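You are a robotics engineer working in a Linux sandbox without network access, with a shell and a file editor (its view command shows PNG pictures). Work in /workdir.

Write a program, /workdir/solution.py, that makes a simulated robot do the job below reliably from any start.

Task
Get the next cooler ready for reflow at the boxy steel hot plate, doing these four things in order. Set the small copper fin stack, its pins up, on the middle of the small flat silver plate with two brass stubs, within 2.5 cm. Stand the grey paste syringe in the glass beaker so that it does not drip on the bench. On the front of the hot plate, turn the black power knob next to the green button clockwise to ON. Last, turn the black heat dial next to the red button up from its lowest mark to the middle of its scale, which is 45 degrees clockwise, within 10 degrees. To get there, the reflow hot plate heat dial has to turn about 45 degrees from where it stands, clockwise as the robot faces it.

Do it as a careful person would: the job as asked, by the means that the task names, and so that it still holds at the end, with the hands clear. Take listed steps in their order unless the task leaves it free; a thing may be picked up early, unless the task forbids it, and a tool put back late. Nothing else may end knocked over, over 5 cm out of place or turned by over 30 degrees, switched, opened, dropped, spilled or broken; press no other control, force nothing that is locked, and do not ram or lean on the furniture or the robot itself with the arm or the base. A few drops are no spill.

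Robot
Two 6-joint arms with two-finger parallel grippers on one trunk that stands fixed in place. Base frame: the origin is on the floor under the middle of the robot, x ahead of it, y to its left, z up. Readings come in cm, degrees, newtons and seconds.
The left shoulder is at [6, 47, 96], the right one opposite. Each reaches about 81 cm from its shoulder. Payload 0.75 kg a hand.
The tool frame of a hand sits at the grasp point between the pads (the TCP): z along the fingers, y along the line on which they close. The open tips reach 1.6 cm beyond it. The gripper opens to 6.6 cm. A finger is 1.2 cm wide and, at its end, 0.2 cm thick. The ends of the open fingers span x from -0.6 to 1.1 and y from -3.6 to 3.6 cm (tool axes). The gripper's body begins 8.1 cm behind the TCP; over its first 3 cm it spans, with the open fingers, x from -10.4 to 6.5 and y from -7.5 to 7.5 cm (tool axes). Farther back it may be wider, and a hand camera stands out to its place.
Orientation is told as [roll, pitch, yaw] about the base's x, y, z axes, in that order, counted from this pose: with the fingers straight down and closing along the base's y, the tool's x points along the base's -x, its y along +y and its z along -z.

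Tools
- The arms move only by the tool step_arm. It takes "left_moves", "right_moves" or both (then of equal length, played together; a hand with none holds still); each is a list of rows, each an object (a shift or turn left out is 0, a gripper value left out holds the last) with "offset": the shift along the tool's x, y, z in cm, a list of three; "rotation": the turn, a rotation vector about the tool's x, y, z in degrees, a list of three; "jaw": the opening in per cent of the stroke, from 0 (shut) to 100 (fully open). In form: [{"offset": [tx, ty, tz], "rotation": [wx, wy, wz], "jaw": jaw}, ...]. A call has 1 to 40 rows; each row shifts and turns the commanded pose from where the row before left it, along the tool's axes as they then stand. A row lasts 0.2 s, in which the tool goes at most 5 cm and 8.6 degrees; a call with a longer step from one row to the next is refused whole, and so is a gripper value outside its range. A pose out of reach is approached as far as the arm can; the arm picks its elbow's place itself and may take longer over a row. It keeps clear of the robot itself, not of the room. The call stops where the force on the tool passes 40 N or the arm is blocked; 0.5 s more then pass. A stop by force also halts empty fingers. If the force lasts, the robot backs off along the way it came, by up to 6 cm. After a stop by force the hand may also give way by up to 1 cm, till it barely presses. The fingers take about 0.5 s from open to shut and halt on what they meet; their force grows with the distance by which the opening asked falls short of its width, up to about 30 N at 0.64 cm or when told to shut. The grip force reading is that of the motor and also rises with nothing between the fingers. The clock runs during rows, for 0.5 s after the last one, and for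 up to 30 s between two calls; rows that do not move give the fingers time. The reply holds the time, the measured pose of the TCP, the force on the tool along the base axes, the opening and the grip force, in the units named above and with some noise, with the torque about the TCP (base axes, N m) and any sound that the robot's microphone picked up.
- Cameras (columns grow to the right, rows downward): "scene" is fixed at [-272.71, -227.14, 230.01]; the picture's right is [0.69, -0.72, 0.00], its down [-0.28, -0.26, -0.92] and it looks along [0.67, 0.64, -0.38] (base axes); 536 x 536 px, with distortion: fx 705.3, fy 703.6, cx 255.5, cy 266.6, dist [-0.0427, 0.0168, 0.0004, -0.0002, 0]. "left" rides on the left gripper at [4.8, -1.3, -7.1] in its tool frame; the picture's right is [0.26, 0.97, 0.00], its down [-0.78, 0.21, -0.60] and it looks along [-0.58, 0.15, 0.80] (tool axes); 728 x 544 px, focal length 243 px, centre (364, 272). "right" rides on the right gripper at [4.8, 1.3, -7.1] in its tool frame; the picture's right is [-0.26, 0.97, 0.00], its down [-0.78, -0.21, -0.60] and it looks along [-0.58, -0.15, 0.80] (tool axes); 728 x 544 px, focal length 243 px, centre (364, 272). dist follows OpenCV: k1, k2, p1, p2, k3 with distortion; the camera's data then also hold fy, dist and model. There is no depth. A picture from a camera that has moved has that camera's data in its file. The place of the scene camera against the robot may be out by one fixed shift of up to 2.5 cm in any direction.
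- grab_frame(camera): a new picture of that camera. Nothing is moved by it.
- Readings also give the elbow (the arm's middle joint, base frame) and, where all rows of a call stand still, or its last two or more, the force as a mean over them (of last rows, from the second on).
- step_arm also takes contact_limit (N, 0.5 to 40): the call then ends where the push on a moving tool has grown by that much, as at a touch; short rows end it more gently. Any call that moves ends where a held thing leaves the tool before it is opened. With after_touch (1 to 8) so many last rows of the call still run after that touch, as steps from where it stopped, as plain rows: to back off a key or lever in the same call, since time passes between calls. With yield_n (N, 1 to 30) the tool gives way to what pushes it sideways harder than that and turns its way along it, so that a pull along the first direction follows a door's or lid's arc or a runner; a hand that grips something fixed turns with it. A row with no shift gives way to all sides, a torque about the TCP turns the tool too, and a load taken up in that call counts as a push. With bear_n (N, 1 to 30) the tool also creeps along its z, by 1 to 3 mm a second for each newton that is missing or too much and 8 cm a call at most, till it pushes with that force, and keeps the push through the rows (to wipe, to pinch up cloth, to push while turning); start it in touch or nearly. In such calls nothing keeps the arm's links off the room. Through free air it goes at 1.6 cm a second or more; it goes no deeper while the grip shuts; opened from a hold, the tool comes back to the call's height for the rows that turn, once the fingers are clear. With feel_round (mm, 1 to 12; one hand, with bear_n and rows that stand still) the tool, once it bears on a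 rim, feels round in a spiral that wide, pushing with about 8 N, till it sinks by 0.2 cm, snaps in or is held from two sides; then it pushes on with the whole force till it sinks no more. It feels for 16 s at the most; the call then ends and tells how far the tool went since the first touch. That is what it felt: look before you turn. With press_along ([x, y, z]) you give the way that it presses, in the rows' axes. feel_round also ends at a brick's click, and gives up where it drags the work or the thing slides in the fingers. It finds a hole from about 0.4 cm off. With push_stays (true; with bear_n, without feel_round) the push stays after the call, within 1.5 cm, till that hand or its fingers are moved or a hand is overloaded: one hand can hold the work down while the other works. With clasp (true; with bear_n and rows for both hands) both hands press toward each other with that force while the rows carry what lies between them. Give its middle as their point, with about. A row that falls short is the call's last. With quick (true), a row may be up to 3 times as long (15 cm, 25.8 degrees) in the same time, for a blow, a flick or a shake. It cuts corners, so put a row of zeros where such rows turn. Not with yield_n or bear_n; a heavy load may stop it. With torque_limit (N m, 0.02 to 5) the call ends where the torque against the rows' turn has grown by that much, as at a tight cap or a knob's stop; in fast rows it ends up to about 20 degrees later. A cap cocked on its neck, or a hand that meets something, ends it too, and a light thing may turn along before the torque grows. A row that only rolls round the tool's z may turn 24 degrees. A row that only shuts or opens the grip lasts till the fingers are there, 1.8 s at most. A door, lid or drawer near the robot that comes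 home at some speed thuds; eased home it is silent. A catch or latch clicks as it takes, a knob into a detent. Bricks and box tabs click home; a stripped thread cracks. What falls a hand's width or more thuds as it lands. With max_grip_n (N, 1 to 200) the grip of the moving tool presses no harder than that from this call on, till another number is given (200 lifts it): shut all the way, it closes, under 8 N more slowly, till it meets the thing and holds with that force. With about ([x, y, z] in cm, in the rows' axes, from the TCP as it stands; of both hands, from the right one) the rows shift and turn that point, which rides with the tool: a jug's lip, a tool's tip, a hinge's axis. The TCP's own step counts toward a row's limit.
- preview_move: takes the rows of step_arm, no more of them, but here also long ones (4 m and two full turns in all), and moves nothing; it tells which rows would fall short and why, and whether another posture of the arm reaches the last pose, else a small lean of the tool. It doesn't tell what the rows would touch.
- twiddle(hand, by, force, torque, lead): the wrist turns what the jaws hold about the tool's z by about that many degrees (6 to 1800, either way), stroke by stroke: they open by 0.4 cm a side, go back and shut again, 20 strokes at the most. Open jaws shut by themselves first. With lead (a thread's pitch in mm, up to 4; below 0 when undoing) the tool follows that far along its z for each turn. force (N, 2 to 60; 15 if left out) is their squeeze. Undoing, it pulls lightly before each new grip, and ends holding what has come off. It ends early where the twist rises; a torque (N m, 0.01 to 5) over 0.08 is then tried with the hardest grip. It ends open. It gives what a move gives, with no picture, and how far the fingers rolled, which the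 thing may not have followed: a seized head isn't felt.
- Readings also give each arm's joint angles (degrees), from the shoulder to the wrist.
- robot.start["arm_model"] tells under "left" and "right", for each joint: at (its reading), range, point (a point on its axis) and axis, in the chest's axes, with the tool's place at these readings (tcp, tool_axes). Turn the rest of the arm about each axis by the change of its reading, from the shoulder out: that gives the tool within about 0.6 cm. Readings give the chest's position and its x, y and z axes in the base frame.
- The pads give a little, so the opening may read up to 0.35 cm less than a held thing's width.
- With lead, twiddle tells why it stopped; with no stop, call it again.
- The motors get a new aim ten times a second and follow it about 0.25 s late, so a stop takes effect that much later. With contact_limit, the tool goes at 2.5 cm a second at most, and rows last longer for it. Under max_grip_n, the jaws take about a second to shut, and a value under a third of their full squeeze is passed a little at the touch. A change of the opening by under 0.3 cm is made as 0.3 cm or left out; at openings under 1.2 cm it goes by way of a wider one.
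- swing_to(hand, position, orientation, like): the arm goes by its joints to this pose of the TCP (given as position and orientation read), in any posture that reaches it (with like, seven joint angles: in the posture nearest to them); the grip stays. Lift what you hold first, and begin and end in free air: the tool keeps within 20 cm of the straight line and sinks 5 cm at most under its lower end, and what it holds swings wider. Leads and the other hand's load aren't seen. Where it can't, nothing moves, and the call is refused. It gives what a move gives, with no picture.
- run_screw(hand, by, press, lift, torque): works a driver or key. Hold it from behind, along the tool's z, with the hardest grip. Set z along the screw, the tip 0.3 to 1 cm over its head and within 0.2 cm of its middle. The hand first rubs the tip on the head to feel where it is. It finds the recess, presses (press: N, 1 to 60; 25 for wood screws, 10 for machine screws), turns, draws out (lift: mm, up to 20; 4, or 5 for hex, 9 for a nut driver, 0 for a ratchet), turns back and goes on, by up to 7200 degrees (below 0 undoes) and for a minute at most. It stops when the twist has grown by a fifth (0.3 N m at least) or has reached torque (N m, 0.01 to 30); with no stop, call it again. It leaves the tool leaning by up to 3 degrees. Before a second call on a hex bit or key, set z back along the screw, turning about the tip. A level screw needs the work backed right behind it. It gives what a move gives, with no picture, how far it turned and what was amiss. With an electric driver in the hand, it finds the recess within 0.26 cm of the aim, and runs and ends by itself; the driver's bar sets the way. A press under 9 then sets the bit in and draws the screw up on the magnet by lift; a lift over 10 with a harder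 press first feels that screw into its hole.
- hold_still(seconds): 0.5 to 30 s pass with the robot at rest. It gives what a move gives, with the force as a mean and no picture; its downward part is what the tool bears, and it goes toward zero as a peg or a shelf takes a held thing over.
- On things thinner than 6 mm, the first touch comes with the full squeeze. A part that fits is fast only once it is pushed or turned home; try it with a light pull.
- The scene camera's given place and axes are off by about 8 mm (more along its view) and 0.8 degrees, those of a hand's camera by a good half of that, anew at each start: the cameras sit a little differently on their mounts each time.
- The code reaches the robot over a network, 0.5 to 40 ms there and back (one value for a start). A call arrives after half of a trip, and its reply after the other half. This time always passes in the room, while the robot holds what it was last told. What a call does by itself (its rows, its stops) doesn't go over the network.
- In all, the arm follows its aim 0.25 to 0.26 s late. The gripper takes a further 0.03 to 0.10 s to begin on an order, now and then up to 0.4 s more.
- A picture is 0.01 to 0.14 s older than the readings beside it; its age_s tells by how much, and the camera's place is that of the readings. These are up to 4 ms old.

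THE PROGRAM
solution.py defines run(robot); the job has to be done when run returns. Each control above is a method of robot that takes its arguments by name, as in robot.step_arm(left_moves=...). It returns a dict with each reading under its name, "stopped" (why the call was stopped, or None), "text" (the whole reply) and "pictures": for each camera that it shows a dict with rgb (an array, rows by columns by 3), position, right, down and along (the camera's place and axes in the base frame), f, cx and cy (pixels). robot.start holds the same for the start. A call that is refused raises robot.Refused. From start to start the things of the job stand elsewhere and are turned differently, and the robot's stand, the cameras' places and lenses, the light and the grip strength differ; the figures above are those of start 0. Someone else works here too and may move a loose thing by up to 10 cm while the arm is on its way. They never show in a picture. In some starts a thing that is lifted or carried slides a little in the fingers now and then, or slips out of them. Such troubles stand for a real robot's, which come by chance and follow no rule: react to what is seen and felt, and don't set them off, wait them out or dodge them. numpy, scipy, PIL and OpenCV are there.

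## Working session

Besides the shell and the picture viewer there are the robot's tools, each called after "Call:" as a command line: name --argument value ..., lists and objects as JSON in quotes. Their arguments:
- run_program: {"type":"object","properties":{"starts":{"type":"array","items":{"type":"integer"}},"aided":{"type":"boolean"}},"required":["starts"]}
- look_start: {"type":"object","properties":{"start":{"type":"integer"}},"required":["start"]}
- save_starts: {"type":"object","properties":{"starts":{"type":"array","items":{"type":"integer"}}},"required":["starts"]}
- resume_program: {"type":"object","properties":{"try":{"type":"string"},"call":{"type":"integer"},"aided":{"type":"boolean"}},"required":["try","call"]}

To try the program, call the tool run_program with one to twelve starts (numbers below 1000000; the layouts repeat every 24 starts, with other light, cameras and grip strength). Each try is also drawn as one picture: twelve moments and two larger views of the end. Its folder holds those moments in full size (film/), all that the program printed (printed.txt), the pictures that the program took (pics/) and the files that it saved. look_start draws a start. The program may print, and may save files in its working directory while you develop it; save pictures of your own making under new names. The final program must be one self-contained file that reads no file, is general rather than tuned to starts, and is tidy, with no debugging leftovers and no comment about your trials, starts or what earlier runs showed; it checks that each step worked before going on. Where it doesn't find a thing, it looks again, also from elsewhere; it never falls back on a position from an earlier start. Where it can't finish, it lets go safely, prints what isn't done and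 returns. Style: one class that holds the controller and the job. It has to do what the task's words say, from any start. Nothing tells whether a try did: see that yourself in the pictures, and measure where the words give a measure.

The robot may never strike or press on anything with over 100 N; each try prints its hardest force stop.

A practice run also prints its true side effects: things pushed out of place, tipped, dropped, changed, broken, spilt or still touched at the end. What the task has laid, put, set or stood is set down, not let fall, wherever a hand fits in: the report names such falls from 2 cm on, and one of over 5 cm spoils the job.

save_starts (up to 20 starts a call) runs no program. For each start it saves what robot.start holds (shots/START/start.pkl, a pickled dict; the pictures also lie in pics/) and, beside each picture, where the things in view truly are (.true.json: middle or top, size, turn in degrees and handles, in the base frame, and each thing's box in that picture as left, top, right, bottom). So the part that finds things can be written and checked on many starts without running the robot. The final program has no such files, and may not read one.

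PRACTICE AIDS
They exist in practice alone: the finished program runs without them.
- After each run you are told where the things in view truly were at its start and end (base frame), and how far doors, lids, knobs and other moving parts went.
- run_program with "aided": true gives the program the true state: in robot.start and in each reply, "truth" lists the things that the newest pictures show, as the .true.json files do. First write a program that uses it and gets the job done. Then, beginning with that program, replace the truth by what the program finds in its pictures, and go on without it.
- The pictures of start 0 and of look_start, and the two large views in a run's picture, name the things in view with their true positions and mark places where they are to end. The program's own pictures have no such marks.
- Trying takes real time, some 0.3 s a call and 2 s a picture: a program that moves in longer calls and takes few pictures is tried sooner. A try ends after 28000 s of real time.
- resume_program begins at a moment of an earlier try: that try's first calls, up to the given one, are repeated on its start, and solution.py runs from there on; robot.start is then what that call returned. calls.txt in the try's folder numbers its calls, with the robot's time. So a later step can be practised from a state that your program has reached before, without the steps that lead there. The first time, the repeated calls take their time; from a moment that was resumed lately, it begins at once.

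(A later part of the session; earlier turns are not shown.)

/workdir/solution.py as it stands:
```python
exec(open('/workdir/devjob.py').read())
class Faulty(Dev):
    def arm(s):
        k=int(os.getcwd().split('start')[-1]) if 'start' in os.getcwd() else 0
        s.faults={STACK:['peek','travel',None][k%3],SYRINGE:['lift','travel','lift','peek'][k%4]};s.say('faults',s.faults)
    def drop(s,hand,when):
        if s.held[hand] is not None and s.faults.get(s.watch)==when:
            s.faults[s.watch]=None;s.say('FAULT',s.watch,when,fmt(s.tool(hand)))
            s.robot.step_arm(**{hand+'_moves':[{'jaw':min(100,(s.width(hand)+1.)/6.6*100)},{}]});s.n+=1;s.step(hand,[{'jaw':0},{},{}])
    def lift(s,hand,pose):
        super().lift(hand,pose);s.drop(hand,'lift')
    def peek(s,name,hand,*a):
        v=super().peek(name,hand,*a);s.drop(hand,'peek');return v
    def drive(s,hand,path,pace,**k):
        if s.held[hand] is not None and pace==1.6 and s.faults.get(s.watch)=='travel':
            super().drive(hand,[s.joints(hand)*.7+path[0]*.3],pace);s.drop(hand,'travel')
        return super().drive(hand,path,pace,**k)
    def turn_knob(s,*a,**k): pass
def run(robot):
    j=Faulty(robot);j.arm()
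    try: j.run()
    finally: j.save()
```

```bash
cd /workdir; cat src/e_move.py
```

```text
    # Clearance

    def distance(self, points, ignore=()):
        """How far points in the bench frame are from the nearest obstacle."""
        boxes = [(shift(13.5), (13.5, 15.0, 6.4)), (shift(14.1), (12.0, 13.0, 7.5)), (shift(17.0, 4.0, 34.0), (9.0, 12.0, 10.0)),
                 (shift(22.0, 60.0), (16.0, 24.0, 20.0)), (inv(self.bench) @ shift(-11.0), (30.0, 70.0, 46.5)),
                 (shift(-0.5, -0.6, 3.5), (0.5, 4.1, 1.3))]
        boxes += [(shift(*(pivot + [-1.35, 0, -1.7])), (1.35, 1.7, 1.7)) for name, pivot in KNOBS.items() if name not in ignore]
        boxes += [(lying(*self.places[name]), half) for name, half in BULK.items() if name in self.places and name not in ignore]
        gaps = [box_distance(points, pose, half) for pose, half in boxes]
        if "bench" not in ignore:
            gaps.append(points[..., Z] - (0.0 if BEAKER in self.places else RIM_HEIGHT))
        if BEAKER in self.places and BEAKER not in ignore:
            aside = norm(points[..., :2] - self.places[BEAKER][:2], axis=-1) - RIM
            above = points[..., Z] - RIM_HEIGHT
            gaps.append(np.hypot(np.maximum(aside, 0), np.maximum(above, 0)) + np.minimum(np.maximum(aside, above), 0) - 0.5)
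        if self.flange is not None and BEAKER not in ignore:
            gaps.append(norm((points - self.flange) * [1.0, 1.0, 1.6], axis=-1) - 1.7)
        return np.min(gaps, axis=0) - self.slack

    def clearance(self, hand, joints, width=STROKE, load=None, ignore=()):
        """The least gap of arm, hand and load at each set of joint readings, less what their place is in doubt."""
        elbow, wrist, tool = (inv(self.bench) @ frame for frame in links(hand, joints + self.errors[hand][:6]))
        skin = np.vstack(fingers(FINGER_SKIN, width) + [BODY] + ([] if load is None else [load]))
        gaps = self.distance(carry(tool, skin), ignore) - np.clip(-0.1 * skin[:, Z], 0.0, 0.8)
        arm = np.concatenate([carry(wrist, grid([0], [0], np.arange(-30, 1, 3))), carry(tool, grid([0], [0], [-17, -14]))], axis=-2)
        return np.minimum(gaps.min(axis=-1), self.distance(arm, ignore).min(axis=-1) - 5.0)

    def rate(self, hand, poses, width=STROKE, load=None, ignore=(), wanted=1.5):
        """A cost for each pose that grows near the joints' limits and near obstacles, and is infinite beyond."""
        joints = self.aim_for(hand, poses)
        room = np.minimum(joints - JOINT_LOW, JOINT_HIGH - joints).min(axis=-1)
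        cost = np.full(room.shape, np.inf)
        reached = np.flatnonzero(room > 0)
        for start in range(0, len(reached), 40):
            some = reached[start:start + 40]
            gap = self.clearance(hand, joints[some], width, load, ignore)
            cost[some] = np.where(gap > 0, 3 * np.maximum(1 - gap / wanted, 0) ** 2 + 3 * np.maximum(1 - room[some] / 20, 0) ** 2, np.inf)
        return cost

    # Moving

    def step(self, hand, rows):
        self.reading.update(self.robot.step_arm(**{f"{hand}_moves": rows}))
        stopped = self.reading["stopped"]
        if self.held[hand] is not None and (self.width(hand) < BARREL or "left the tool" in str(stopped)):
            raise Slip
        return not stopped

    def wind(self, hand):
        """How far the shoulder's command is ahead of its reading, by the torque that shows in the force."""
        wrist = links(hand, self.joints(hand))[1][:3, 3] - SHOULDER[hand]
        axis = np.cross([0.0, 0.0, 1.0], wrist) / norm(wrist[:2])
        return -SHOULDER_GIVE * np.cross(wrist, self.reading[f"{hand}_ft_force"]) @ axis - SAG * radius(hand, self.joints(hand))

    def drive(self, hand, path, pace, press=0.0):
        """Takes the arm through a list of joint readings, bearing down with some force; False if it was stopped.

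        Friction holds the shoulder until its command leads by enough, so that lead is added to the rows.
        """
        def leads(joints):
            return SHOULDER_LEAD + (LEAD_PER_CM + SHOULDER_GIVE * press) * radius(hand, joints)

        start, shoulder = self.joints(hand), np.eye(6)[1]
        lead = min(self.wind(hand), leads(start)[1]) if press else np.clip(self.wind(hand), *leads(start))
        aims = [start + lead * shoulder]
        for change, joints in zip(np.diff([start, *path], axis=0)[:, 1], path):
            up, down = leads(joints)
            lead = np.clip(lead + 4.0 * change * (down - up), up, down)
            probe = links(hand, np.linspace(aims[-1], joints + lead * shoulder, 9))[2]
            hops = np.array([unscrew(hop) for hop in inv(probe[:-1]) @ probe[1:]])
            count = int(8 * max(norm(hops[:, :3], axis=1).max(), norm(hops[:, 3:], axis=1).max() / 2.2) / pace) + 1
            aims += list(np.linspace(aims[-1], joints + lead * shoulder, count + 1)[1:])
        poses = links(hand, np.array(aims))[2]
        rows = [{"offset": hop[:3].tolist(), "rotation": hop[3:].tolist()} for hop in map(unscrew, inv(poses[:-1]) @ poses[1:])]
        through = all(self.step(hand, rows[i:i + 40]) for i in range(0, len(rows), 40))
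        self.strain[hand] = (self.strain[hand] + path[-1] - self.joints(hand)) * through
        return through

    def nudge(self, hand, pose):
        """One short move to a pose. Where the shoulder would hardly turn, the finer joints stand in for it."""
        goal = self.follow(hand, [pose])[0]
        change = goal[1] - self.joints(hand)[1]
        if abs(change) < 0.5:
            effect = np.array([unscrew(hop) for hop in inv(pose) @ self.tool(hand, goal + np.eye(6))]).T
            effect[3:] *= 0.05
            goal = goal + np.insert(np.linalg.lstsq(np.delete(effect, 1, axis=1), effect[:, 1] * change, rcond=None)[0], 1, -change)
        return self.drive(hand, [goal], 1.2)

    def miss(self, hand, pose):
        error = unscrew(inv(pose) @ self.tool(hand))
        return max(norm(error[:3]), norm(error[3:]) / 10)

    def settle(self, hand, pose, within=0.2, tries=5):
        """Corrects the tool's pose till it reads right; False if it does not get there."""
        for _ in range(tries):
            if self.miss(hand, pose) < within or not self.nudge(hand, pose):
                break
        return self.miss(hand, pose) < within

    def relax(self, hand):
        """Takes back the part of the command that the tool could not follow."""
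        hop = unscrew(inv(self.tool(hand, self.joints(hand) + self.strain[hand])) @ self.tool(hand))
        count = int(max(norm(hop[:3]), norm(hop[3:]) / 2) / 1.5) + 1
        self.step(hand, [{"offset": (hop[:3] / count).tolist(), "rotation": (hop[3:] / count).tolist()}] * count)
        self.strain[hand] = np.zeros(6)

    def slide(self, hand, pose, stride=1.2):
        """Moves the tool straight to a pose in corrected strides. If something holds it back, it gives up gently."""
        start = self.tool(hand)
        way = unscrew(inv(start) @ pose)
        count = int(max(norm(way[:3]), norm(way[3:]) / 5) / stride) + 1
        for index in range(1, count + 1):
            self.strain[hand] = np.zeros(6)
            waypoint = start @ screw(way * index / count)
            if not (self.nudge(hand, waypoint) and self.settle(hand, waypoint, 0.55, 2)):
                self.relax(hand)
                return False
        return True

    def reach_in(self, hand, pose, jaw):
        """Sets the jaws and advances along the fingers to a pose; False if it does not get there."""
        self.grip(hand, jaw)
        if self.slide(hand, pose @ shift(z=-1.0)):
            self.settle(hand, pose @ shift(z=-1.0))
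            self.settle(hand, pose, tries=2)
        return self.miss(hand, pose) < 0.75

    def withdraw(self, hand, rise=0.0):
        self.slide(hand, shift(z=rise) @ self.tool(hand) @ shift(z=-RUN_UP), 2.0)
        self.grip(hand, STROKE)

    def route(self, hand, goal, ignore=()):
        """The best way from here to some joint readings, over raised points if need be, and its least gap."""
        def raised(joints):
            pose = self.tool(hand, joints)
            options = [self.aim_for(hand, shift(z=rise) @ pose) for rise in (3.0, 8.0)]
            options += [joints - [0, lean, bend, 0, 0, 0] for lean, bend in ((7, -3), (15, -8), (28, -18))]
            return [[]] + [[option] for option in options if (option > JOINT_LOW - 3).all() and (option < JOINT_HIGH + 3).all()]

        start, load = self.joints(hand), self.held[hand]
        wanted = 3.0 if load is None else 1.8
        gaps = {}
        best = None
        for first, last in product(raised(start), raised(goal)):
            path = [start, *first, *last, goal]
            for a, b in zip(path, path[1:]):
                if (key := (a.tobytes(), b.tobytes())) not in gaps:
                    joints = np.linspace(a, b, int(abs(b - a).max() / 3) + 4)
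                    places = self.tool(hand, joints)[:, :3, 3]
                    gaps[key] = self.clearance(hand, joints, self.width(hand), load, ignore), places
            gap, places = (np.concatenate(values) for values in zip(*(gaps[a.tobytes(), b.tobytes()] for a, b in zip(path, path[1:]))))
            hops = np.r_[0, norm(np.diff(places, axis=0), axis=1)]
            needed = np.minimum(wanted, np.minimum(gap[0] + 0.3 * np.cumsum(hops), gap[-1] + 0.3 * (hops.sum() - np.cumsum(hops))))
            short = np.maximum(needed - gap, 0).max()
            cost = hops.sum() + 60 * short + 2 * len(path) + (0 if load is None else 2 * places[:, Z].max())
            if best is None or cost < best[0]:
                best = cost, path[1:], short
        return best[1:]

    def travel(self, hand, pose, ignore=()):
        """Takes the tool to a pose through free air, after sending the other arm out of the way."""
        self.park(OTHER[hand])
        self.go(hand, self.aim_for(hand, pose), ignore)

    def go(self, hand, goal, ignore=()):
        for _ in range(3):
            path, _ = self.route(hand, goal, ignore)
            if self.drive(hand, path, 3.2 if self.held[hand] is None else 1.6):
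                return
        raise Trouble(f"the {hand} arm is blocked")

    def park(self, hand):
        home = joints_for(hand, shift(28.0, SHOULDER[hand][Y], 117.0) @ DOWN)
        if abs(self.joints(hand) - home).max() > 6:
            self.go(hand, home)

    def grip(self, hand, width):
        self.step(hand, [{"jaw": 100.0 * min(width / STROKE, 1.0)}, {}])

    # Looking

    def glance(self, hand):
        self.step(hand, [{}])
        return self.snap(hand)

    def get_bearings(self):
        """Finds the hot plate, and calibrates both arms on it."""
        for hand in SIDE:
            self.drive(hand, [joints_for(hand, shift(28.0, SHOULDER[hand][Y], 117.0) @ DOWN)], 3.2)
        for azimuth, hand in product((20.0, -10.0, 50.0), SIDE):
            side = SIDE[hand]
            self.drive(hand, [joints_for(hand, shift(30.0, 24.0 * side, 116.0) @ pointing(-azimuth * side, 40.0))], 3.2)
            found = self.find_buttons(self.glance(hand))
            if found:
                self.stand[:3] = found[1]
                break
        else:
            raise Trouble("the hot plate is nowhere to be seen")
        azimuth, tilt, roll, away = grid(np.arange(-60, 61, 10), (22, 36, 50), (-30, 0, 30), (24, 30, 36)).T
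        poses = shift(-2.0, 0.0, 3.0) @ pointing(azimuth, tilt, roll) @ shift(z=-away)
        for hand in (hand, OTHER[hand]):
            options = np.flatnonzero(self.rate(hand, poses) < 1.0)
            if len(options) < 15:
                continue
            self.hands.append(hand)
            joints = self.aim_for(hand, poses[options])
            chosen = [norm(joints - joints.mean(axis=0), axis=1).argmin()]
            for _ in range(4):
                chosen.append(norm((joints[:, None] - joints[chosen]) * [2, 2, 1, 1, 1, 0.5], axis=2).min(axis=1).argmax())
            for index in chosen[:1] + sorted(chosen[1:], key=lambda index: joints[index, 5]):
                self.travel(hand, poses[options[index]])
                self.glance(hand)
        self.calibrate()
        self.slack = 0.0

    def vantage(self, points, away, hands, tilt, unlike):
        """A hand and a pose from which it sees some points from about that far, unlike some earlier views."""
        azimuth, tilts, aside, back = grid(np.arange(-105, 106, 15), (0, 15, 30, 45, 60), (-0.05, 0.2), away + np.array([0, 5, 11, 20])).T
        poses = shift(*points.mean(axis=0)) @ pointing(azimuth, tilts) @ shift(aside * back, 0.0, -back)
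        askew = np.degrees(np.arccos(np.minimum(poses[:, :3, Z] @ pointing(0.0, tilt)[:3, Z], 1.0)))
        options = []
        for hand in hands:
            cameras = poses @ self.lens(hand)
            cost = self.rate(hand, poses, self.width(hand), self.held[hand], wanted=4.0) + askew / 25 + (back - away) / 6
            cost += 15 * (1 - sample(self.free_pixels(hand), self.project(hand, cameras, points)).mean(axis=1))
            cost += abs(self.aim_for(hand, poses) - self.joints(hand)).max(axis=1) / 60
            for view in unlike:
                cost += 4 * np.exp(-norm(cameras[:, :3, 3] - self.camera(view)[:3, 3], axis=1) / 10)
            options.append((cost.min(), hand, poses[cost.argmin()]))
        cost, hand, pose = min(options, key=lambda option: option[0])
        if not np.isfinite(cost):
            raise Trouble("no camera can be brought to look there")
        return hand, pose

    def look(self, points, away, hands=None, tilt=10.0, unlike=()):
        hand, pose = self.vantage(points, away, hands or self.hands, tilt, unlike)
        self.travel(hand, pose)
        return self.observe(hand)

    def observe(self, hand):
        view = self.glance(hand)
        self.align([view], (5, 2))
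        return view

    def survey(self, unlike=()):
        """Views of the whole bench in front of the hot plate."""
        views = []
        for y in (-20.0, 0.0, 20.0):
            views.append(self.look(grid(np.arange(-28, -1, 3), y + np.arange(-12, 13, 3), [1.0]), 27.0, unlike=[*unlike, *views]))
        return views

    def note(self, name, views, within=13.0):
        """Updates the place of a thing from some views; False if they do not show it near its last place."""
        place = self.find(name, views, within)
        if place is None:
            return False
        if name in self.places:
            place[2] = self.places[name][2] + wrap(place[2] - self.places[name][2], THINGS[name].period)
        self.places[name] = place
        return True

    def search(self, name):
        """Finds a thing anew: near its last place first, then all over the bench, from ever other points."""
        views = []
        if name in self.places:
            x, y = self.places[name][:2]
            for away in (22.0, 26.0, 30.0):
                views.append(self.look(grid(x + np.arange(-9, 10, 3), y + np.arange(-9, 10, 3), [THINGS[name].level]), away, unlike=views))
                if len(views) > 1 and self.note(name, views, 16.0):
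                    return
        for _ in range(2):
            views += self.survey(views)
            if self.note(name, views[-3:], np.inf) or self.note(name, views, np.inf):
                return
        raise Trouble(f"the {name} cannot be found")
```

```bash
cd /workdir; cat src/f_stack.py
```

```text
    # Handling

    def pose(self, name):
        return lying(*self.places[name])

    def locate(self, name, view):
        """Checks the place of a thing in a view; False if it has changed. A large change calls for more views."""
        before = self.places[name].copy()
        found = self.note(name, [view])
        moved, turned = norm((self.places[name] - before)[:2]), abs(self.places[name][2] - before[2])
        if not found or moved > 2.5 or turned > 20.0:
            self.places[name] = before
            self.search(name)
            return False
        return moved < 1.0 and turned < 8.0

    def approach(self, name, hand, grasp):
        """Brings the open hand up to a thing and looks again; False if the thing is no longer where it was."""
        self.travel(hand, self.pose(name) @ grasp @ shift(z=-RUN_UP))
        return self.locate(name, self.observe(hand))

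    def take(self, name, hand, index):
        """Picks a thing up with one of its grasps; False if it had been moved or the fingers missed it."""
        thing, grasp = THINGS[name], GRASPS[name].poses[index]
        if not self.approach(name, hand, grasp):
            return False
        pick = self.pose(name) @ grasp
        if self.reach_in(hand, pick, thing.jaw):
            self.grip(hand, 0.0)
            if abs(self.width(hand) - thing.width) < 0.45:
                self.held[hand], self.taken = carry(inv(grasp), thing.skin), (name, hand, index)
                del self.places[name]
                self.lift(hand, pick)
                return True
            self.grip(hand, thing.jaw)
        self.withdraw(hand)
        self.locate(name, self.observe(hand))
        return False

    def lift(self, hand, pose):
        """Raises a load; what lies partly under the hot plate's front is first drawn out."""
        backs = np.arange(0.0, 5.0, 0.75)
        columns = shift(-backs[:, None], 0.0, np.linspace(1.0, 3.5, 4)) @ pose
        gaps = self.distance(carry(columns, self.held[hand]), ("bench",)).min(axis=(1, 2))
        back = backs[np.argmax(np.minimum(gaps, 0.7) - 0.05 * backs)]
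        if back:
            self.slide(hand, shift(-back, 0.0, 0.5) @ pose)
        self.slide(hand, shift(-back, 0.0, 3.5) @ pose)

    def lose(self, name, hand):
        """Notes about where a thing has slipped from a hand, and takes the hand away from it."""
        x, y, _ = carry(self.tool(hand), self.held[hand]).mean(axis=0)
        self.held[hand], self.places[name] = None, np.array([x, y, 0.0, 0.0])
        self.grip(hand, max(self.width(hand) + 1.0, RELEASE_JAW))
        self.withdraw(hand, 2.0)

    def peek(self, name, hand, pose, unlike):
        """A view of a thing past the load in the hand, from as near to a pose as may be."""
        moves = grid(np.arange(-12, 13, 3), np.arange(-12, 13, 3), (0.0, 2.0, 4.5), (-25, 0, 25), (-54, -36, -18, 0, 18, 36, 54))
        poses = shift(*(pose[:3, 3] + moves[:, :3]).T) @ turn(Z, moves[:, 3]) @ shift(*-pose[:3, 3]) @ pose @ turn(Y, moves[:, 4])
        cameras = poses @ self.lens(hand)
        corners = carry(self.pose(name), THINGS[name].parts[0].points)
        outline = np.vstack([corners, (corners + np.roll(corners, 1, axis=0)) / 2, (corners + np.roll(corners, 2, axis=0)) / 2])
        sight = cameras[:, :3, 3] - outline.mean(axis=0)
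        cost = -14 * sample(self.free_pixels(hand), self.project(hand, cameras, outline)).mean(axis=1)
        cost += norm(moves * [1.0, 1.0, 2.0, 0.15, 0.15], axis=1) / 5 + np.maximum(40 - arc(sight[:, Z], norm(sight[:, :2], axis=1)), 0) / 5
        for view in unlike:
            cost += 4 * np.exp(-norm(cameras[:, :3, 3] - self.camera(view)[:3, 3], axis=1) / 6)
        some = np.argsort(cost)[:1200]
        cost = cost[some] + self.rate(hand, poses[some], self.width(hand), self.held[hand])
        if np.isfinite(cost.min()):
            self.travel(hand, poses[some[cost.argmin()]])
        return self.observe(hand)

    def recheck(self, name, hand, goal):
        """Makes sure of the place of the thing that a load is to go to; goal() gives the tool's pose over it."""
        views = []
        for _ in range(4):
            before = self.places[name].copy()
            views.append(self.peek(name, hand, goal(), views))
            if self.note(name, views[-2:]) and norm((self.places[name] - before)[:2]) < 1.0:
                return True
        return False

    def put_down(self, goal=None):
        """Lowers the held thing till it bears at a goal, or else on a free spot, lets go, and looks at it."""
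        name, hand, index = self.taken
        goal, grasp = self.free_spot() if goal is None else goal, GRASPS[name].poses[index]
        self.travel(hand, shift(z=2.5) @ goal @ grasp)
        if self.slide(hand, shift(z=0.9) @ goal @ grasp):
            self.settle(hand, shift(z=0.9) @ goal @ grasp, 0.3)
            self.slide(hand, shift(z=-0.4) @ goal @ grasp)
        self.relax(hand)
        left = self.tool(hand) @ inv(grasp)
        self.held[hand], self.places[name] = None, np.r_[left[:2, 3], arc(left[Y, X], left[X, X]), goal[Z, 3]]
        self.grip(hand, THINGS[name].jaw)
        self.withdraw(hand)
        view = self.observe(hand)
        if goal[Z, 3] > 0:
            self.locate(PLATE, view)
        self.locate(name, view)

    # Choosing grasps

    def grasp_costs(self, name, hand, poses, some=slice(None)):
        """What it costs a hand to take or leave a thing at each of some poses with each of some grasps."""
        tools = (poses[:, None] @ GRASPS[name].poses[some]).reshape(-1, 4, 4)
        jaw, beneath = THINGS[name].jaw, (name, PLATE) if name == STACK else (name,)
        cost = self.rate(hand, tools, jaw, ignore=(*beneath, "bench"))
        good = np.isfinite(cost)
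        cost[good] += self.rate(hand, tools[good] @ shift(z=-RUN_UP), ignore=(name,)) / 2
        cost[good] += self.rate(hand, shift(z=3.5) @ tools[good], jaw, ignore=beneath) / 2
        return cost.reshape(len(poses), -1) + GRASPS[name].costs[some]

    def gap(self, name, poses):
        """How far a thing would stand from other things and from the bench's rim at each pose."""
        points = carry(poses, THINGS[name].skin)
        return np.minimum(self.distance(points, (name, "bench")), points[..., X] + 29.0).min(axis=-1)

    def free_spots(self, name, near):
        """Poses on the bench where a thing may be laid, and what each costs for being tight or far from a pose."""
        spots = lying(*grid(np.arange(-23, -8, 3.5), np.arange(-14, 19, 4), np.arange(0, 360, 30)).T)
        gaps = self.gap(name, spots)
        costs = norm(spots[:, :3, 3] - near[:3, 3], axis=1) / 20 + 2 * np.maximum(2.4 - gaps, 0)
        return spots[gaps > 1.2], costs[gaps > 1.2]

    def free_spot(self):
        """The best free spot for the held thing."""
        name, hand, index = self.taken
        spots, costs = self.free_spots(name, self.tool(hand))
        costs = costs + self.grasp_costs(name, hand, spots, [index])[:, 0]
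        if not np.isfinite(costs).any():
            raise Trouble(f"there is no room for the {name}")
        return spots[costs.argmin()]

    def take_costs(self, name, poses, some=slice(None)):
        """These costs for all hands."""
        return np.array([self.grasp_costs(name, hand, poses, some) for hand in self.hands])

    def carry_plan(self, name, takes, finishes, fair):
        """Chooses a hand and a grasp from what each costs now and at the goal, or gives None.

        Where none is fair at both ends, the way may lead over free spots on which the thing is gripped anew;
        the first of them is then given too.
        """
        onward, own = finishes, GRASPS[name].costs
        spots, detours = self.free_spots(name, self.pose(name))
        if (takes + finishes).min() > fair and len(spots):
            some = np.union1d(np.argsort(takes)[:, :10], np.argsort(finishes + own)[:, :20])
            anew = np.full((len(self.hands), len(spots), len(own)), np.inf)
            anew[..., some] = self.take_costs(name, spots, some)
            for _ in range(3):
                relays = anew - own + ((anew + onward[:, None]).min(axis=(0, 2)) + detours + 3.0)[:, None]
                onward = np.minimum(finishes, relays.min(axis=1))
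        best = which, index = np.unravel_index((takes + onward).argmin(), takes.shape)
        self.last_cost = (takes + onward)[best]
        if not np.isfinite(takes[best] + onward[best]):
            return None
        return self.hands[which], index, spots[relays[which, :, index].argmin()] if onward[best] < finishes[best] else None

    # The fin stack

    def plate_costs(self, hand):
        """Poses of the stack on the plate, and what each costs with each grasp, more if askew or off the middle."""
        x, y, yaw, _ = self.places[PLATE]
        twist, back = grid(np.arange(0, 360, 15), (0.0, 0.8)).T
        goals = lying(x - back, y, yaw + twist, PLATE_HEIGHT)
        return goals, self.grasp_costs(STACK, hand, goals) + (1.5 * abs(np.sin(np.radians(twist))) + 2.0 * back)[:, None]

    def plate_goal(self, hand, index):
        goals, costs = self.plate_costs(hand)
        return goals[costs[:, index].argmin()] if np.isfinite(costs[:, index].min()) else self.free_spot()

    def drag_plan(self, finishes):
        """The hand, the pose with its shut fingertips on the fins, and the shift that brings the stack within reach."""
        here = self.pose(STACK)
        heading, length = grid(np.arange(0, 360, 22.5), (3.0, 5.0, 7.0, 9.5, 12.0)).T
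        pulls = shift(*(turn(Z, heading)[:, :3, X] * length[:, None]).T)
        gaps = np.array([self.gap(STACK, (np.eye(4) + share * (pulls - np.eye(4))) @ here) for share in (0.0, 0.25, 0.5, 0.75, 1.0)])
        costs = length / 6 + 8 * np.maximum(np.minimum(gaps[0] + 0.3, 1.5) - gaps[1:].min(axis=0), 0) + np.maximum(2.0 - gaps[-1], 0)
        for twist in (-12.0, 0.0, 12.0):
            takes = self.take_costs(STACK, pulls @ here @ turn(Z, twist))
            costs += np.minimum(takes.min(axis=(0, 2)), 6.0) * (0.5 if twist else 1.5)
            costs += np.minimum((takes + finishes[:, None]).min(axis=(0, 2)), 10.0) / 10
        azimuth, tilt, roll, along = grid(np.arange(-75, 76, 15), (20, 32, 44, 56), (-60, -30, 0, 30, 60), (-2.0, 0.0, 2.0)).T
        turns = pointing(azimuth, tilt, roll)
        tips = carry(turns, np.vstack(fingers(FINGER, 0.0)))
        lowest = tips[np.arange(len(tips)), tips[..., Z].argmin(axis=1)]
        touches = shift(*(carry(here, np.c_[along, 0 * along, 0 * along + STACK_HEIGHT]) - lowest).T) @ turns
        best = np.inf, None
        for hand in self.hands:
            first = self.rate(hand, touches, 0.0, ignore=(STACK,), wanted=2.5) + (tilt / 50) ** 2 + (roll / 90) ** 2 + abs(along) / 2
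            some = np.argsort(first)[:40]
            for index in np.argsort(costs)[:8]:
                totals = first[some] + costs[index] + self.rate(hand, pulls[index] @ touches[some], 0.0, ignore=(STACK,), wanted=2.5)
                if totals.min() < best[0]:
                    best = totals.min(), (hand, touches[some[totals.argmin()]], pulls[index])
        if best[1] is None:
            raise Trouble("the fin stack is out of reach")
        return best[1]

    def drag_stack(self, hand, touch, pull):
        """Draws the stack to where it can be gripped, with the shut fingertips pressed on its fins."""
        grasp = inv(self.pose(STACK)) @ touch
        if not self.approach(STACK, hand, grasp):
            return
        touch = self.pose(STACK) @ grasp
        self.grip(hand, 0.0)
        if self.slide(hand, shift(z=0.6) @ touch):
            self.drive(hand, self.follow(hand, [touch]), 0.6, press=7.0)
            start, count = self.tool(hand), int(norm(pull[:3, 3]) / 2.0) + 1
            for index in range(1, count + 1):
                waypoint = shift(*pull[:3, 3] * index / count) @ start
                if not self.drive(hand, self.follow(hand, [waypoint]), 0.6, press=7.0) or self.miss(hand, waypoint) > 1.8:
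                    break
            self.places[STACK][:2] += (self.tool(hand) - start)[:2, 3]
        self.drive(hand, self.follow(hand, [shift(z=2.0) @ self.tool(hand)]), 1.2)
        self.withdraw(hand)
        self.locate(STACK, self.observe(hand))

    def carry_stack(self, hand, index, spot):
        """Takes the stack and sets it down on a spot, or else on the plate."""
        grasp = GRASPS[STACK].poses[index]
        if not self.take(STACK, hand, index):
            return
        if spot is not None:
            self.put_down(spot)
        elif self.recheck(PLATE, hand, lambda: shift(z=2.5) @ self.plate_goal(hand, index) @ grasp):
            self.put_down(self.plate_goal(hand, index))
        else:
            self.put_down()
            self.search(PLATE)

    def set_stack(self):
        for _ in range(10):
            takes = self.take_costs(STACK, self.pose(STACK)[None])[:, 0]
            finishes = np.array([self.plate_costs(hand)[1].min(axis=0) for hand in self.hands])
            if not np.isfinite(finishes).any():
                raise Trouble("the cold plate is out of reach")
            if takes.min() > 4.0 or (plan := self.carry_plan(STACK, takes, finishes, 5.0)) is None:
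                self.drag_stack(*self.drag_plan(finishes))
                continue
            try:
                self.carry_stack(*plan)
            except Slip:
                self.lose(STACK, plan[0])
                self.search(STACK)
            if norm((self.places[STACK] - self.places[PLATE])[:2]) < 1.7:
                return
        raise Trouble("the fin stack does not come to rest on the plate")
```

```bash
cd /workdir; cat src/g_syringe.py src/h_knob.py; cat build.sh devjob.py
```

```text
    # The syringe

    def insertions(self, hand, hold):
        """Ways to lower the syringe into the beaker, nozzle first: the tool's poses over and in it, and the costs."""
        lean, height = np.meshgrid((-12.0, -4.0, 4.0, 11.0, 17.0, 22.0), np.arange(0.7, 4.0, 0.2), indexing="ij")
        standing = turn(Y, 90 + lean) @ turn(X, 180.0) @ shift(-SYRINGE_END) @ hold
        lowered = shift(-0.62 * (RIM_HEIGHT - height) * np.tan(np.radians(lean)), 0.0, height) @ standing
        wall = np.vstack([disc(Z, RIM_HEIGHT - below, RIM, count=60) for below in (0.0, 1.0)])
        gap = finger_distance(carry(inv(lowered), wall), RELEASE_JAW).min(axis=-1)
        fit = np.where(gap > 0.4, (height / 1.4) ** 2 + 8 * np.maximum(0.8 - gap, 0) + (lean / 30) ** 2, np.inf)
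        best = np.arange(len(fit)), fit.argmin(axis=1)
        beaker = lying(*self.places[BEAKER][:2], np.arange(-135, 136, 15))[:, None]
        over = (beaker @ shift(z=RIM_HEIGHT + 2.2) @ standing[best]).reshape(-1, 4, 4)
        inside = (beaker @ lowered[best]).reshape(-1, 4, 4)
        cost = self.rate(hand, inside, RELEASE_JAW, ignore=(BEAKER, SYRINGE)) + np.tile(fit[best], len(beaker))
        good = np.isfinite(cost)
        cost[good] += self.rate(hand, over[good], 2 * BARREL, ignore=(SYRINGE,)) / 2
        cost[good] += self.rate(hand, inside[good] @ shift(z=-RUN_UP), ignore=(BEAKER, SYRINGE)) / 2
        return over, inside, cost

    def syringe_plan(self):
        grasps, count = GRASPS[SYRINGE], len(SYRINGE_LEANS)
        finishes = [[self.insertions(hand, hold)[2].min() if fit else np.inf
                     for hold, fit in zip(grasps.holds[::count], grasps.near_flange[::count])] for hand in self.hands]
        takes = self.take_costs(SYRINGE, self.pose(SYRINGE)[None])[:, 0]
        if (plan := self.carry_plan(SYRINGE, takes, np.repeat(finishes, count, axis=1), 7.0)) is None:
            raise Trouble("the syringe cannot be brought to the beaker")
        return plan

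    def insertion(self, hand, hold):
        """The best of these ways from the arm's present posture."""
        over, inside, cost = self.insertions(hand, hold)
        cost += abs(self.aim_for(hand, over) - self.joints(hand)).max(axis=1) / 60
        return over[cost.argmin()], inside[cost.argmin()], cost.min()

    def hover(self, hand, hold):
        """Brings the syringe over the beaker, allowing for slides in the fingers; gives the pose to lower it to, or None."""
        for _ in range(3):
            over, inside, cost = self.insertion(hand, hold)
            if not np.isfinite(cost):
                break
            self.travel(hand, over)
            self.settle(hand, over, 0.3)
            self.glance(hand)
            if (hold := self.find_hold(hand, self.views[-2:], hold)) is None:
                return inside
            self.held[hand] = carry(inv(hold) @ shift(z=-BARREL), THINGS[SYRINGE].skin)
        return None

    def insert(self, hand, hold):
        """Lowers the held syringe into the beaker and lets go; False, still holding it, if it does not go in."""
        if not self.recheck(BEAKER, hand, lambda: self.insertion(hand, hold)[0]) or (inside := self.hover(hand, hold)) is None:
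            return False
        over = self.tool(hand)
        if not self.slide(hand, inside) and self.miss(hand, inside) > 2.5:
            self.slide(hand, over)
            return False
        self.held[hand] = None
        self.grip(hand, RELEASE_JAW)
        self.withdraw(hand, 2.0)
        return True

    def carry_syringe(self, hand, index, spot):
        """Takes the syringe to a spot, or else to the beaker; True if it was let go in there."""
        if not self.take(SYRINGE, hand, index):
            return False
        if spot is None and self.insert(hand, GRASPS[SYRINGE].holds[index]):
            return True
        self.put_down(spot)
        if spot is None:
            self.search(BEAKER)
        return False

    def syringe_stands(self):
        """Looks at the beaker from several sides and tells whether the syringe stands in it."""
        views = []
        for _ in range(2):
            self.flange = np.r_[self.places[BEAKER][:2], FLANGE_HEIGHT]
            for _ in range(2):
                views.append(self.look(carry(self.pose(BEAKER), disc(Z, RIM_HEIGHT, RIM + 2.0)), 14.0, unlike=views))
            if not self.note(BEAKER, views[-2:]):
                self.search(BEAKER)
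            self.flange = self.find_flange(views[-2:])
            if self.flange is not None:
                return True
        return False

    def stand_syringe(self):
        for _ in range(7):
            plan = self.syringe_plan()
            try:
                if not self.carry_syringe(*plan):
                    continue
            except Slip:
                self.lose(SYRINGE, plan[0])
            if self.syringe_stands():
                self.places.pop(SYRINGE, None)
                return
            self.search(SYRINGE)
        raise Trouble("the syringe does not come to stand in the beaker")

    # The knobs

    def twist_plan(self, name, start, end, pushing):
        """The first twist of the best series that takes a knob from one angle to another, with the series' cost.

        In a twist the jaws shut at a first angle, which brings the blade in line with them, and turn it to a
        last one. The series may end in a push, which costs so much more.
        """
        angles = np.linspace(start, end, int(abs(end - start) / 10) + 2)
        poses = (blade(self.pivots[name], angles)[:, None] @ KNOB_HOLDS).reshape(-1, 4, 4)
        twists = []
        for hand in self.hands:
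            near, far = (self.rate(hand, tools, KNOB_JAW, ignore=(name,), wanted=1.0).reshape(len(angles), -1)
                         for tools in (poses, poses @ shift(z=-RUN_UP)))
            swings = abs(np.diff(self.aim_for(hand, poses).reshape(len(angles), -1, 6), axis=0)).max(axis=2)
            for first, last in combinations_with_replacement(range(len(angles)), 2):
                costs = near[first:last + 1].max(axis=0) + (far[first] + far[last]) / 4 + KNOB_HOLD_COSTS
                costs += (swings[first:last].max(axis=0, initial=0.0) / 28) ** 4
                twists.append((costs.min() + 1.5, hand, costs.argmin(), first, last))
        onward = np.zeros(len(angles))
        for here in reversed(range(len(angles) - 1)):
            leads = abs(angles - angles[here])
            cost, hand, hold, first, last = min((cost + (leads[first] / 25) ** 2 + onward[last], hand, hold, first, last)
                                                for cost, hand, hold, first, last in twists
                                                if first >= here and last > here and leads[first] < 39)
            onward[here] = min(cost, pushing + 1.0 + leads[-1] / 15)
        return cost, hand, KNOB_HOLDS[hold], angles[first], angles[last]

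    def twist(self, name, hand, hold, first, last):
        """Grips a knob's blade and turns it; False if the fingers did not get hold of it."""
        self.travel(hand, blade(self.pivots[name], first) @ hold @ shift(z=-RUN_UP))
        self.find_pointer(name, self.observe(hand))
        pivot = self.pivots[name]
        held = self.reach_in(hand, blade(pivot, first) @ hold, KNOB_JAW)
        if held:
            self.grip(hand, 0.0)
            held = self.width(hand) > 0.5
            self.strain[hand] = np.zeros(6)
            for _ in range(2):
                rest = -unscrew(inv(blade(pivot, last)) @ self.tool(hand) @ inv(hold))[3 + X]
                steps = shift(*pivot) @ turn(X, np.linspace(0.0, rest, int(abs(rest) / 6) + 2)[1:]) @ shift(*-pivot)
                path = list(takewhile(lambda joints: abs(joints).max() < 170.0, self.follow(hand, steps @ self.tool(hand))))
                if abs(rest) < 1.5 or not path or not self.drive(hand, path, 1.2):
                    break
            self.relax(hand)
            self.grip(hand, KNOB_JAW)
        self.withdraw(hand)
        return held

    def push_plan(self, name, start, end):
        """The same for pushing the blade on clockwise with a fingertip, which needs less room but is less exact."""
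        azimuth, tilt, roll = grid(np.arange(-60, 61, 15), (35, 50, 65, 80), np.arange(-90, 91, 30)).T
        attitudes, first = pointing(azimuth, tilt, roll), start - 30.0
        poses = knob_pushes(self.pivots[name], np.linspace(first, end, 4), attitudes).reshape(-1, 4, 4)
        plans = []
        for hand in self.hands:
            near, far = (self.rate(hand, tools, jaw, ignore=(name,), wanted=1.0).reshape(4, -1).max(axis=0)
                         for tools, jaw in ((poses, 0.0), (poses @ shift(z=-RUN_UP), STROKE)))
            costs = near + far / 2 + (azimuth / 45) ** 2 + ((tilt - 65) / 35) ** 2 + (roll / 120) ** 2
            costs += (end - start) / 15 if end > start else np.inf
            plans.append((costs.min(), hand, attitudes[costs.argmin()], first, end))
        return min(plans, key=lambda plan: plan[0])

    def push(self, name, hand, attitude, first, last):
        """Pushes a knob's blade round with the shut fingertips; False if they did not get behind it."""
        def poses():
            return knob_pushes(self.pivots[name], np.linspace(first, last, int((last - first) / 20) + 2), attitude)[:, 0]

        self.travel(hand, poses()[0] @ shift(z=-RUN_UP))
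        self.find_pointer(name, self.observe(hand))
        behind = self.reach_in(hand, poses()[0], 0.0)
        if behind:
            for pose in poses()[1:]:
                self.strain[hand] = np.zeros(6)
                self.settle(hand, pose, 0.12, 2)
            self.relax(hand)
        self.withdraw(hand)
        return behind

    def read_knob(self, name, hand, felt):
        """The angle of a knob by its pointer, or else as it was felt."""
        views = [self.observe(hand)]
        while (angle := self.find_pointer(name, views[-1])) is None and len(views) < 4:
            views.append(self.look(disc(X, -2.0, 2.5) + KNOBS[name], 9.0, tilt=65.0, unlike=views))
        return felt if angle is None else angle

    def turn_knob(self, name, goal, against_stop=False):
        """Turns a knob from its lowest mark to an angle. Against a stop it aims a little beyond, and may well push."""
        angle = 0.0
        beyond, pushing, low, high = (2.0, 4.0, -4.0, np.inf) if against_stop else (0.0, 20.0, -5.5, 5.5)
        for _ in range(6):
            twist = self.twist_plan(name, angle, goal + beyond, pushing)
            push = self.push_plan(name, angle, goal + 4 * beyond)
            stroke, (cost, hand, *plan) = (self.push, push) if push[0] + pushing < twist[0] else (self.twist, twist)
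            self.last_cost = cost
            if not np.isfinite(cost):
                raise Trouble(f"the {name} is out of reach")
            felt = plan[-1] if stroke(name, hand, *plan) else angle
            angle = self.read_knob(name, hand, felt)
            if low < angle - goal < high:
                return
        raise Trouble(f"the {name} stays at {angle:.0f} degrees")

    # The job

    def take_stock(self):
        self.survey()
        views = list(self.views)
        for name in (BEAKER, PLATE, STACK, SYRINGE):
            if not self.note(name, views):
                self.search(name)

    def clear_hands(self):
        """Sets down what is still held, and takes both hands away."""
        for hand in SIDE:
            with suppress(Trouble, Slip, self.robot.Refused):
                if self.held[hand] is not None:
                    self.put_down()
        for hand in SIDE:
            with suppress(Trouble, Slip, self.robot.Refused):
                self.park(hand)

    def run(self):
        steps = [("set the fin stack on the plate", self.set_stack),
                 ("stand the syringe in the beaker", self.stand_syringe),
                 ("turn the power on", lambda: self.turn_knob("power knob", 90.0, against_stop=True)),
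                 ("turn the heat dial to the middle of its scale", lambda: self.turn_knob("heat dial", 45.0))]
        try:
            self.get_bearings()
            self.take_stock()
            while steps:
                self.forget_pictures()
                steps[0][1]()
                del steps[0]
        except (Trouble, self.robot.Refused) as trouble:
            print(f"Stopped: {trouble}. Not done: {'; '.join(text for text, _ in steps)}.")
        self.clear_hands()


def run(robot):
    Job(robot).run()
#!/bin/bash
# builds the self-contained solution.py from src/
cat /workdir/src/*.py | grep -v 'self\.last_' > /workdir/solution.py
python3 -m py_compile /workdir/solution.py && wc /workdir/solution.py
import sys,pickle,time,glob,os,traceback
exec(''.join(open(f).read() for f in sorted(glob.glob('/workdir/src/*.py'))))
np.set_printoptions(linewidth=200,suppress=True,precision=2)
NAMES={STACK:'pasted fin stack',PLATE:'dull cold plate',SYRINGE:'paste syringe',BEAKER:'glass beaker'}
def fmt(a):
    if isinstance(a,np.ndarray): return str(a.round(1)) if a.ndim<2 else 'P'+str(a[:3,3].round(1))
    return '%.1f'%a if isinstance(a,float) else str(a)
class Dev(Job):
    watch=STACK
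    def drive(s,hand,path,pace,**k):
        ok=super().drive(hand,path,pace,**k);s.log('   off',(s.tool(hand)-s.tool(hand,path[-1]))[:3,3],'dq',(s.joints(hand)-path[-1]).round(1));return ok
    def __init__(s,robot,state=None):
        s.f=open('log.txt','w');s.steps=[];s.pics=[];s.truth={};s.n=0;s.t0=time.time();s.was={};s.carrying=None;s.drift=0
        if state:
            s.__dict__.update(pickle.load(open(state,'rb')));s.robot=robot;s.reading.update(robot.start);s.views=[SimpleNamespace(**v) for v in s.views]
        else: super().__init__(robot)
        s.eat(robot.start)
    def eat(s,r):
        for t in r.get('truth') or []: s.truth[t['name']]=t
    def log(s,*a): print(s.n,*a,file=s.f,flush=True)
    def say(s,*a): s.log('##',*a);print(s.n,*a)
    def centre(s,name):
        t=s.truth.get(NAMES[name]);k=s.truth.get('reflow hot plate power switch')
        return np.array(t['centre'])-np.array(k['pivot'])+[0,9.8,4.8] if t and k else np.full(3,np.nan)
    def true(s,name):
        if name in KNOBS: return s.truth.get('reflow hot plate '+('power switch' if name[0]=='p' else name),{}).get('now')
        t=s.truth.get(NAMES[name]);c=s.centre(name)
        if not t: return c
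        if name==PLATE: c[:2]-=.9*np.array([np.cos(np.radians(t['yaw'])),np.sin(np.radians(t['yaw']))])
        return np.r_[c[:2],t['yaw']] if name in(PLATE,BEAKER) else np.r_[c,t['yaw'],t.get('tilt',0)]
    def step(s,hand,rows):
        try: return super().step(hand,rows)
        finally:
            ok=not s.reading['stopped'];s.n+=1;s.eat(s.reading);T=s.tool(hand);extra=[]
            if s.held[hand] is not None:
                sk=THINGS[s.watch].skin;c=(sk.min(0)+sk.max(0))/2;A=np.linalg.lstsq(np.c_[sk,np.ones(len(sk))],s.held[hand],rcond=None)[0]
                d=carry(inv(T),[s.centre(s.watch)])[0]-np.r_[c,1]@A;extra=['inhand',d]
                if s.carrying is not None and norm(d-s.carrying)>.45 and T[2,3]<26: s.say('in-hand jump',s.watch,fmt(s.carrying),fmt(d),'z %.1f'%T[2,3])
                s.carrying=d
            else: s.carrying=None
            s.log(hand,len(rows),'p',T[:3,3],'z',T[:3,2],'q',s.joints(hand).round(1),'F',s.reading[hand+'_ft_force'],'M',s.reading[hand+'_torque'][0],'w',s.width(hand),s.reading[hand+'_finger_force'],'t',s.reading['clock'],'' if ok else s.reading['stopped'],'S',s.true(s.watch),*extra,*[l for l in s.reading['text'].split('\n') if any(w in l.lower() for w in('sound','click','thud','microphone'))])
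            if not ok: s.say('STOP',s.reading['stopped'][:50],fmt(T))
            for n in NAMES:
                c=s.centre(n)
                if n in s.was and norm(c-s.was[n])>(2.5 if n==s.watch else .25) and not(n==s.watch and s.held[hand] is not None): s.say('moved',n,fmt(s.was[n]),fmt(c),'hand',fmt(T))
                s.was[n]=c
    def snap(s,hand):
        rb=s.robot;r=rb.grab_frame(camera=hand);s.n+=1;s.eat(r)
        s.robot=SimpleNamespace(grab_frame=lambda camera:r);v=super().snap(hand);s.robot=rb;v.n=s.n
        s.pics.append(dict(n=s.n,h=hand,pic={k:x for k,x in r['pictures'][hand].items() if k!='rgb'},jpg=cv2.imencode('.jpg',np.asarray(r['pictures'][hand]['rgb']),[1,97])[1],read={k:x for k,x in s.reading.items() if k not in('pictures','truth')},truth=dict(s.truth),load=s.held[hand],errors={h:e.copy() for h,e in s.errors.items()},stand=s.stand.copy(),places={k:p.copy() for k,p in s.places.items()}))
        s.log('snap',hand);return v
    def find(s,name,views,w):
        p=super().find(name,views,w);t=s.true(name)
        s.log('find',name,[v.n for v in views][-3:],p,'true',t,[round(float(x[0]),2) for x in s.last_fits])
        if p is None or norm(p[:2]-t[:2])>.8: s.say('find',name,len(views),fmt(p),'true',fmt(t),'%.2f'%max(x[0] for x in s.last_fits))
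        return p
    def find_pointer(s,name,view):
        a=super().find_pointer(name,view);(s.say if a is None or s.true(name) is not None and abs(a-s.true(name))>2.5 else s.log)('pointer',fmt(a),'true',s.true(name),*map(fmt,s.last_pointer));return a
    def find_flange(s,views):
        a=super().find_flange(views);s.say('flange',fmt(a),'%.2f'%s.last_contrast,'true',fmt(s.true(SYRINGE)));return a
    def find_hold(s,*a):
        h=super().find_hold(*a);(s.log if h is None else s.say)('hold',*map(fmt,s.last_slide));return h
    def route(s,hand,goal,ignore=()):
        r=super().route(hand,goal,ignore);(s.say if r[1]>1.2 else s.log)('route',len(r[0]),'short',round(r[1],2));return r
    def carry_plan(s,name,*a):
        p=super().carry_plan(name,*a);s.say('plan',name,*map(fmt,p or []),fmt(s.last_cost));return p
    def drag_stack(s,*a): s.say('drag',a[0],fmt(a[2]));super().drag_stack(*a)
    def twist(s,name,hand,hold,a,b):
        c=s.last_cost;r=super().twist(name,hand,hold,a,b);s.say('twist',name,hand,'%.0f-%.0f cost %.1f ->'%(a,b,c),s.true(name),r);return r
    def push(s,name,hand,hold,a,b):
        c=s.last_cost;r=super().push(name,hand,hold,a,b);s.say('push',name,hand,'%.0f-%.0f cost %.1f ->'%(a,b,c),s.true(name),r);return r
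    def lose(s,name,hand): s.say('SLIP',name,fmt(s.tool(hand)));super().lose(name,hand);s.say('fell to',fmt(s.true(name)))
    def slide(s,hand,pose,*a):
        ok=super().slide(hand,pose,*a)
        if not ok: s.log('slide short',fmt(s.tool(hand)),fmt(pose))
        return ok
    def set_stack(s): s.watch=STACK;s.state('stack.pkl');super().set_stack();s.say('stack off by %.1f'%norm(s.true(STACK)[:2]-s.true(PLATE)[:2]))
    def stand_syringe(s): s.watch=SYRINGE;s.state('syringe.pkl');super().stand_syringe()
    def turn_knob(s,name,*a,**k): s.watch=name;s.state(name.split()[0]+'.pkl');super().turn_knob(name,*a,**k)
    def state(s,name):
        d={k:v for k,v in s.__dict__.items() if k not in('robot','f','pics','t0','steps')};d['reading']={k:v for k,v in s.reading.items() if k!='pictures'}
        d['views']=[{k:getattr(v,k) for k in('hand','joints','marks')} for v in s.views]
        pickle.dump(d,open(name,'wb'));s.log('## state',name)
    def save(s):
        pickle.dump(dict(pics=s.pics,mount=s.mount,optics=s.optics,errors=s.errors,stand=s.stand),open('pics.pkl','wb'));s.say('real %.0f s, cpu %.0f, clock %.0f, %d MB'%(time.time()-s.t0,time.process_time(),s.reading['clock'],__import__('resource').getrusage(0).ru_maxrss/1000))
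```

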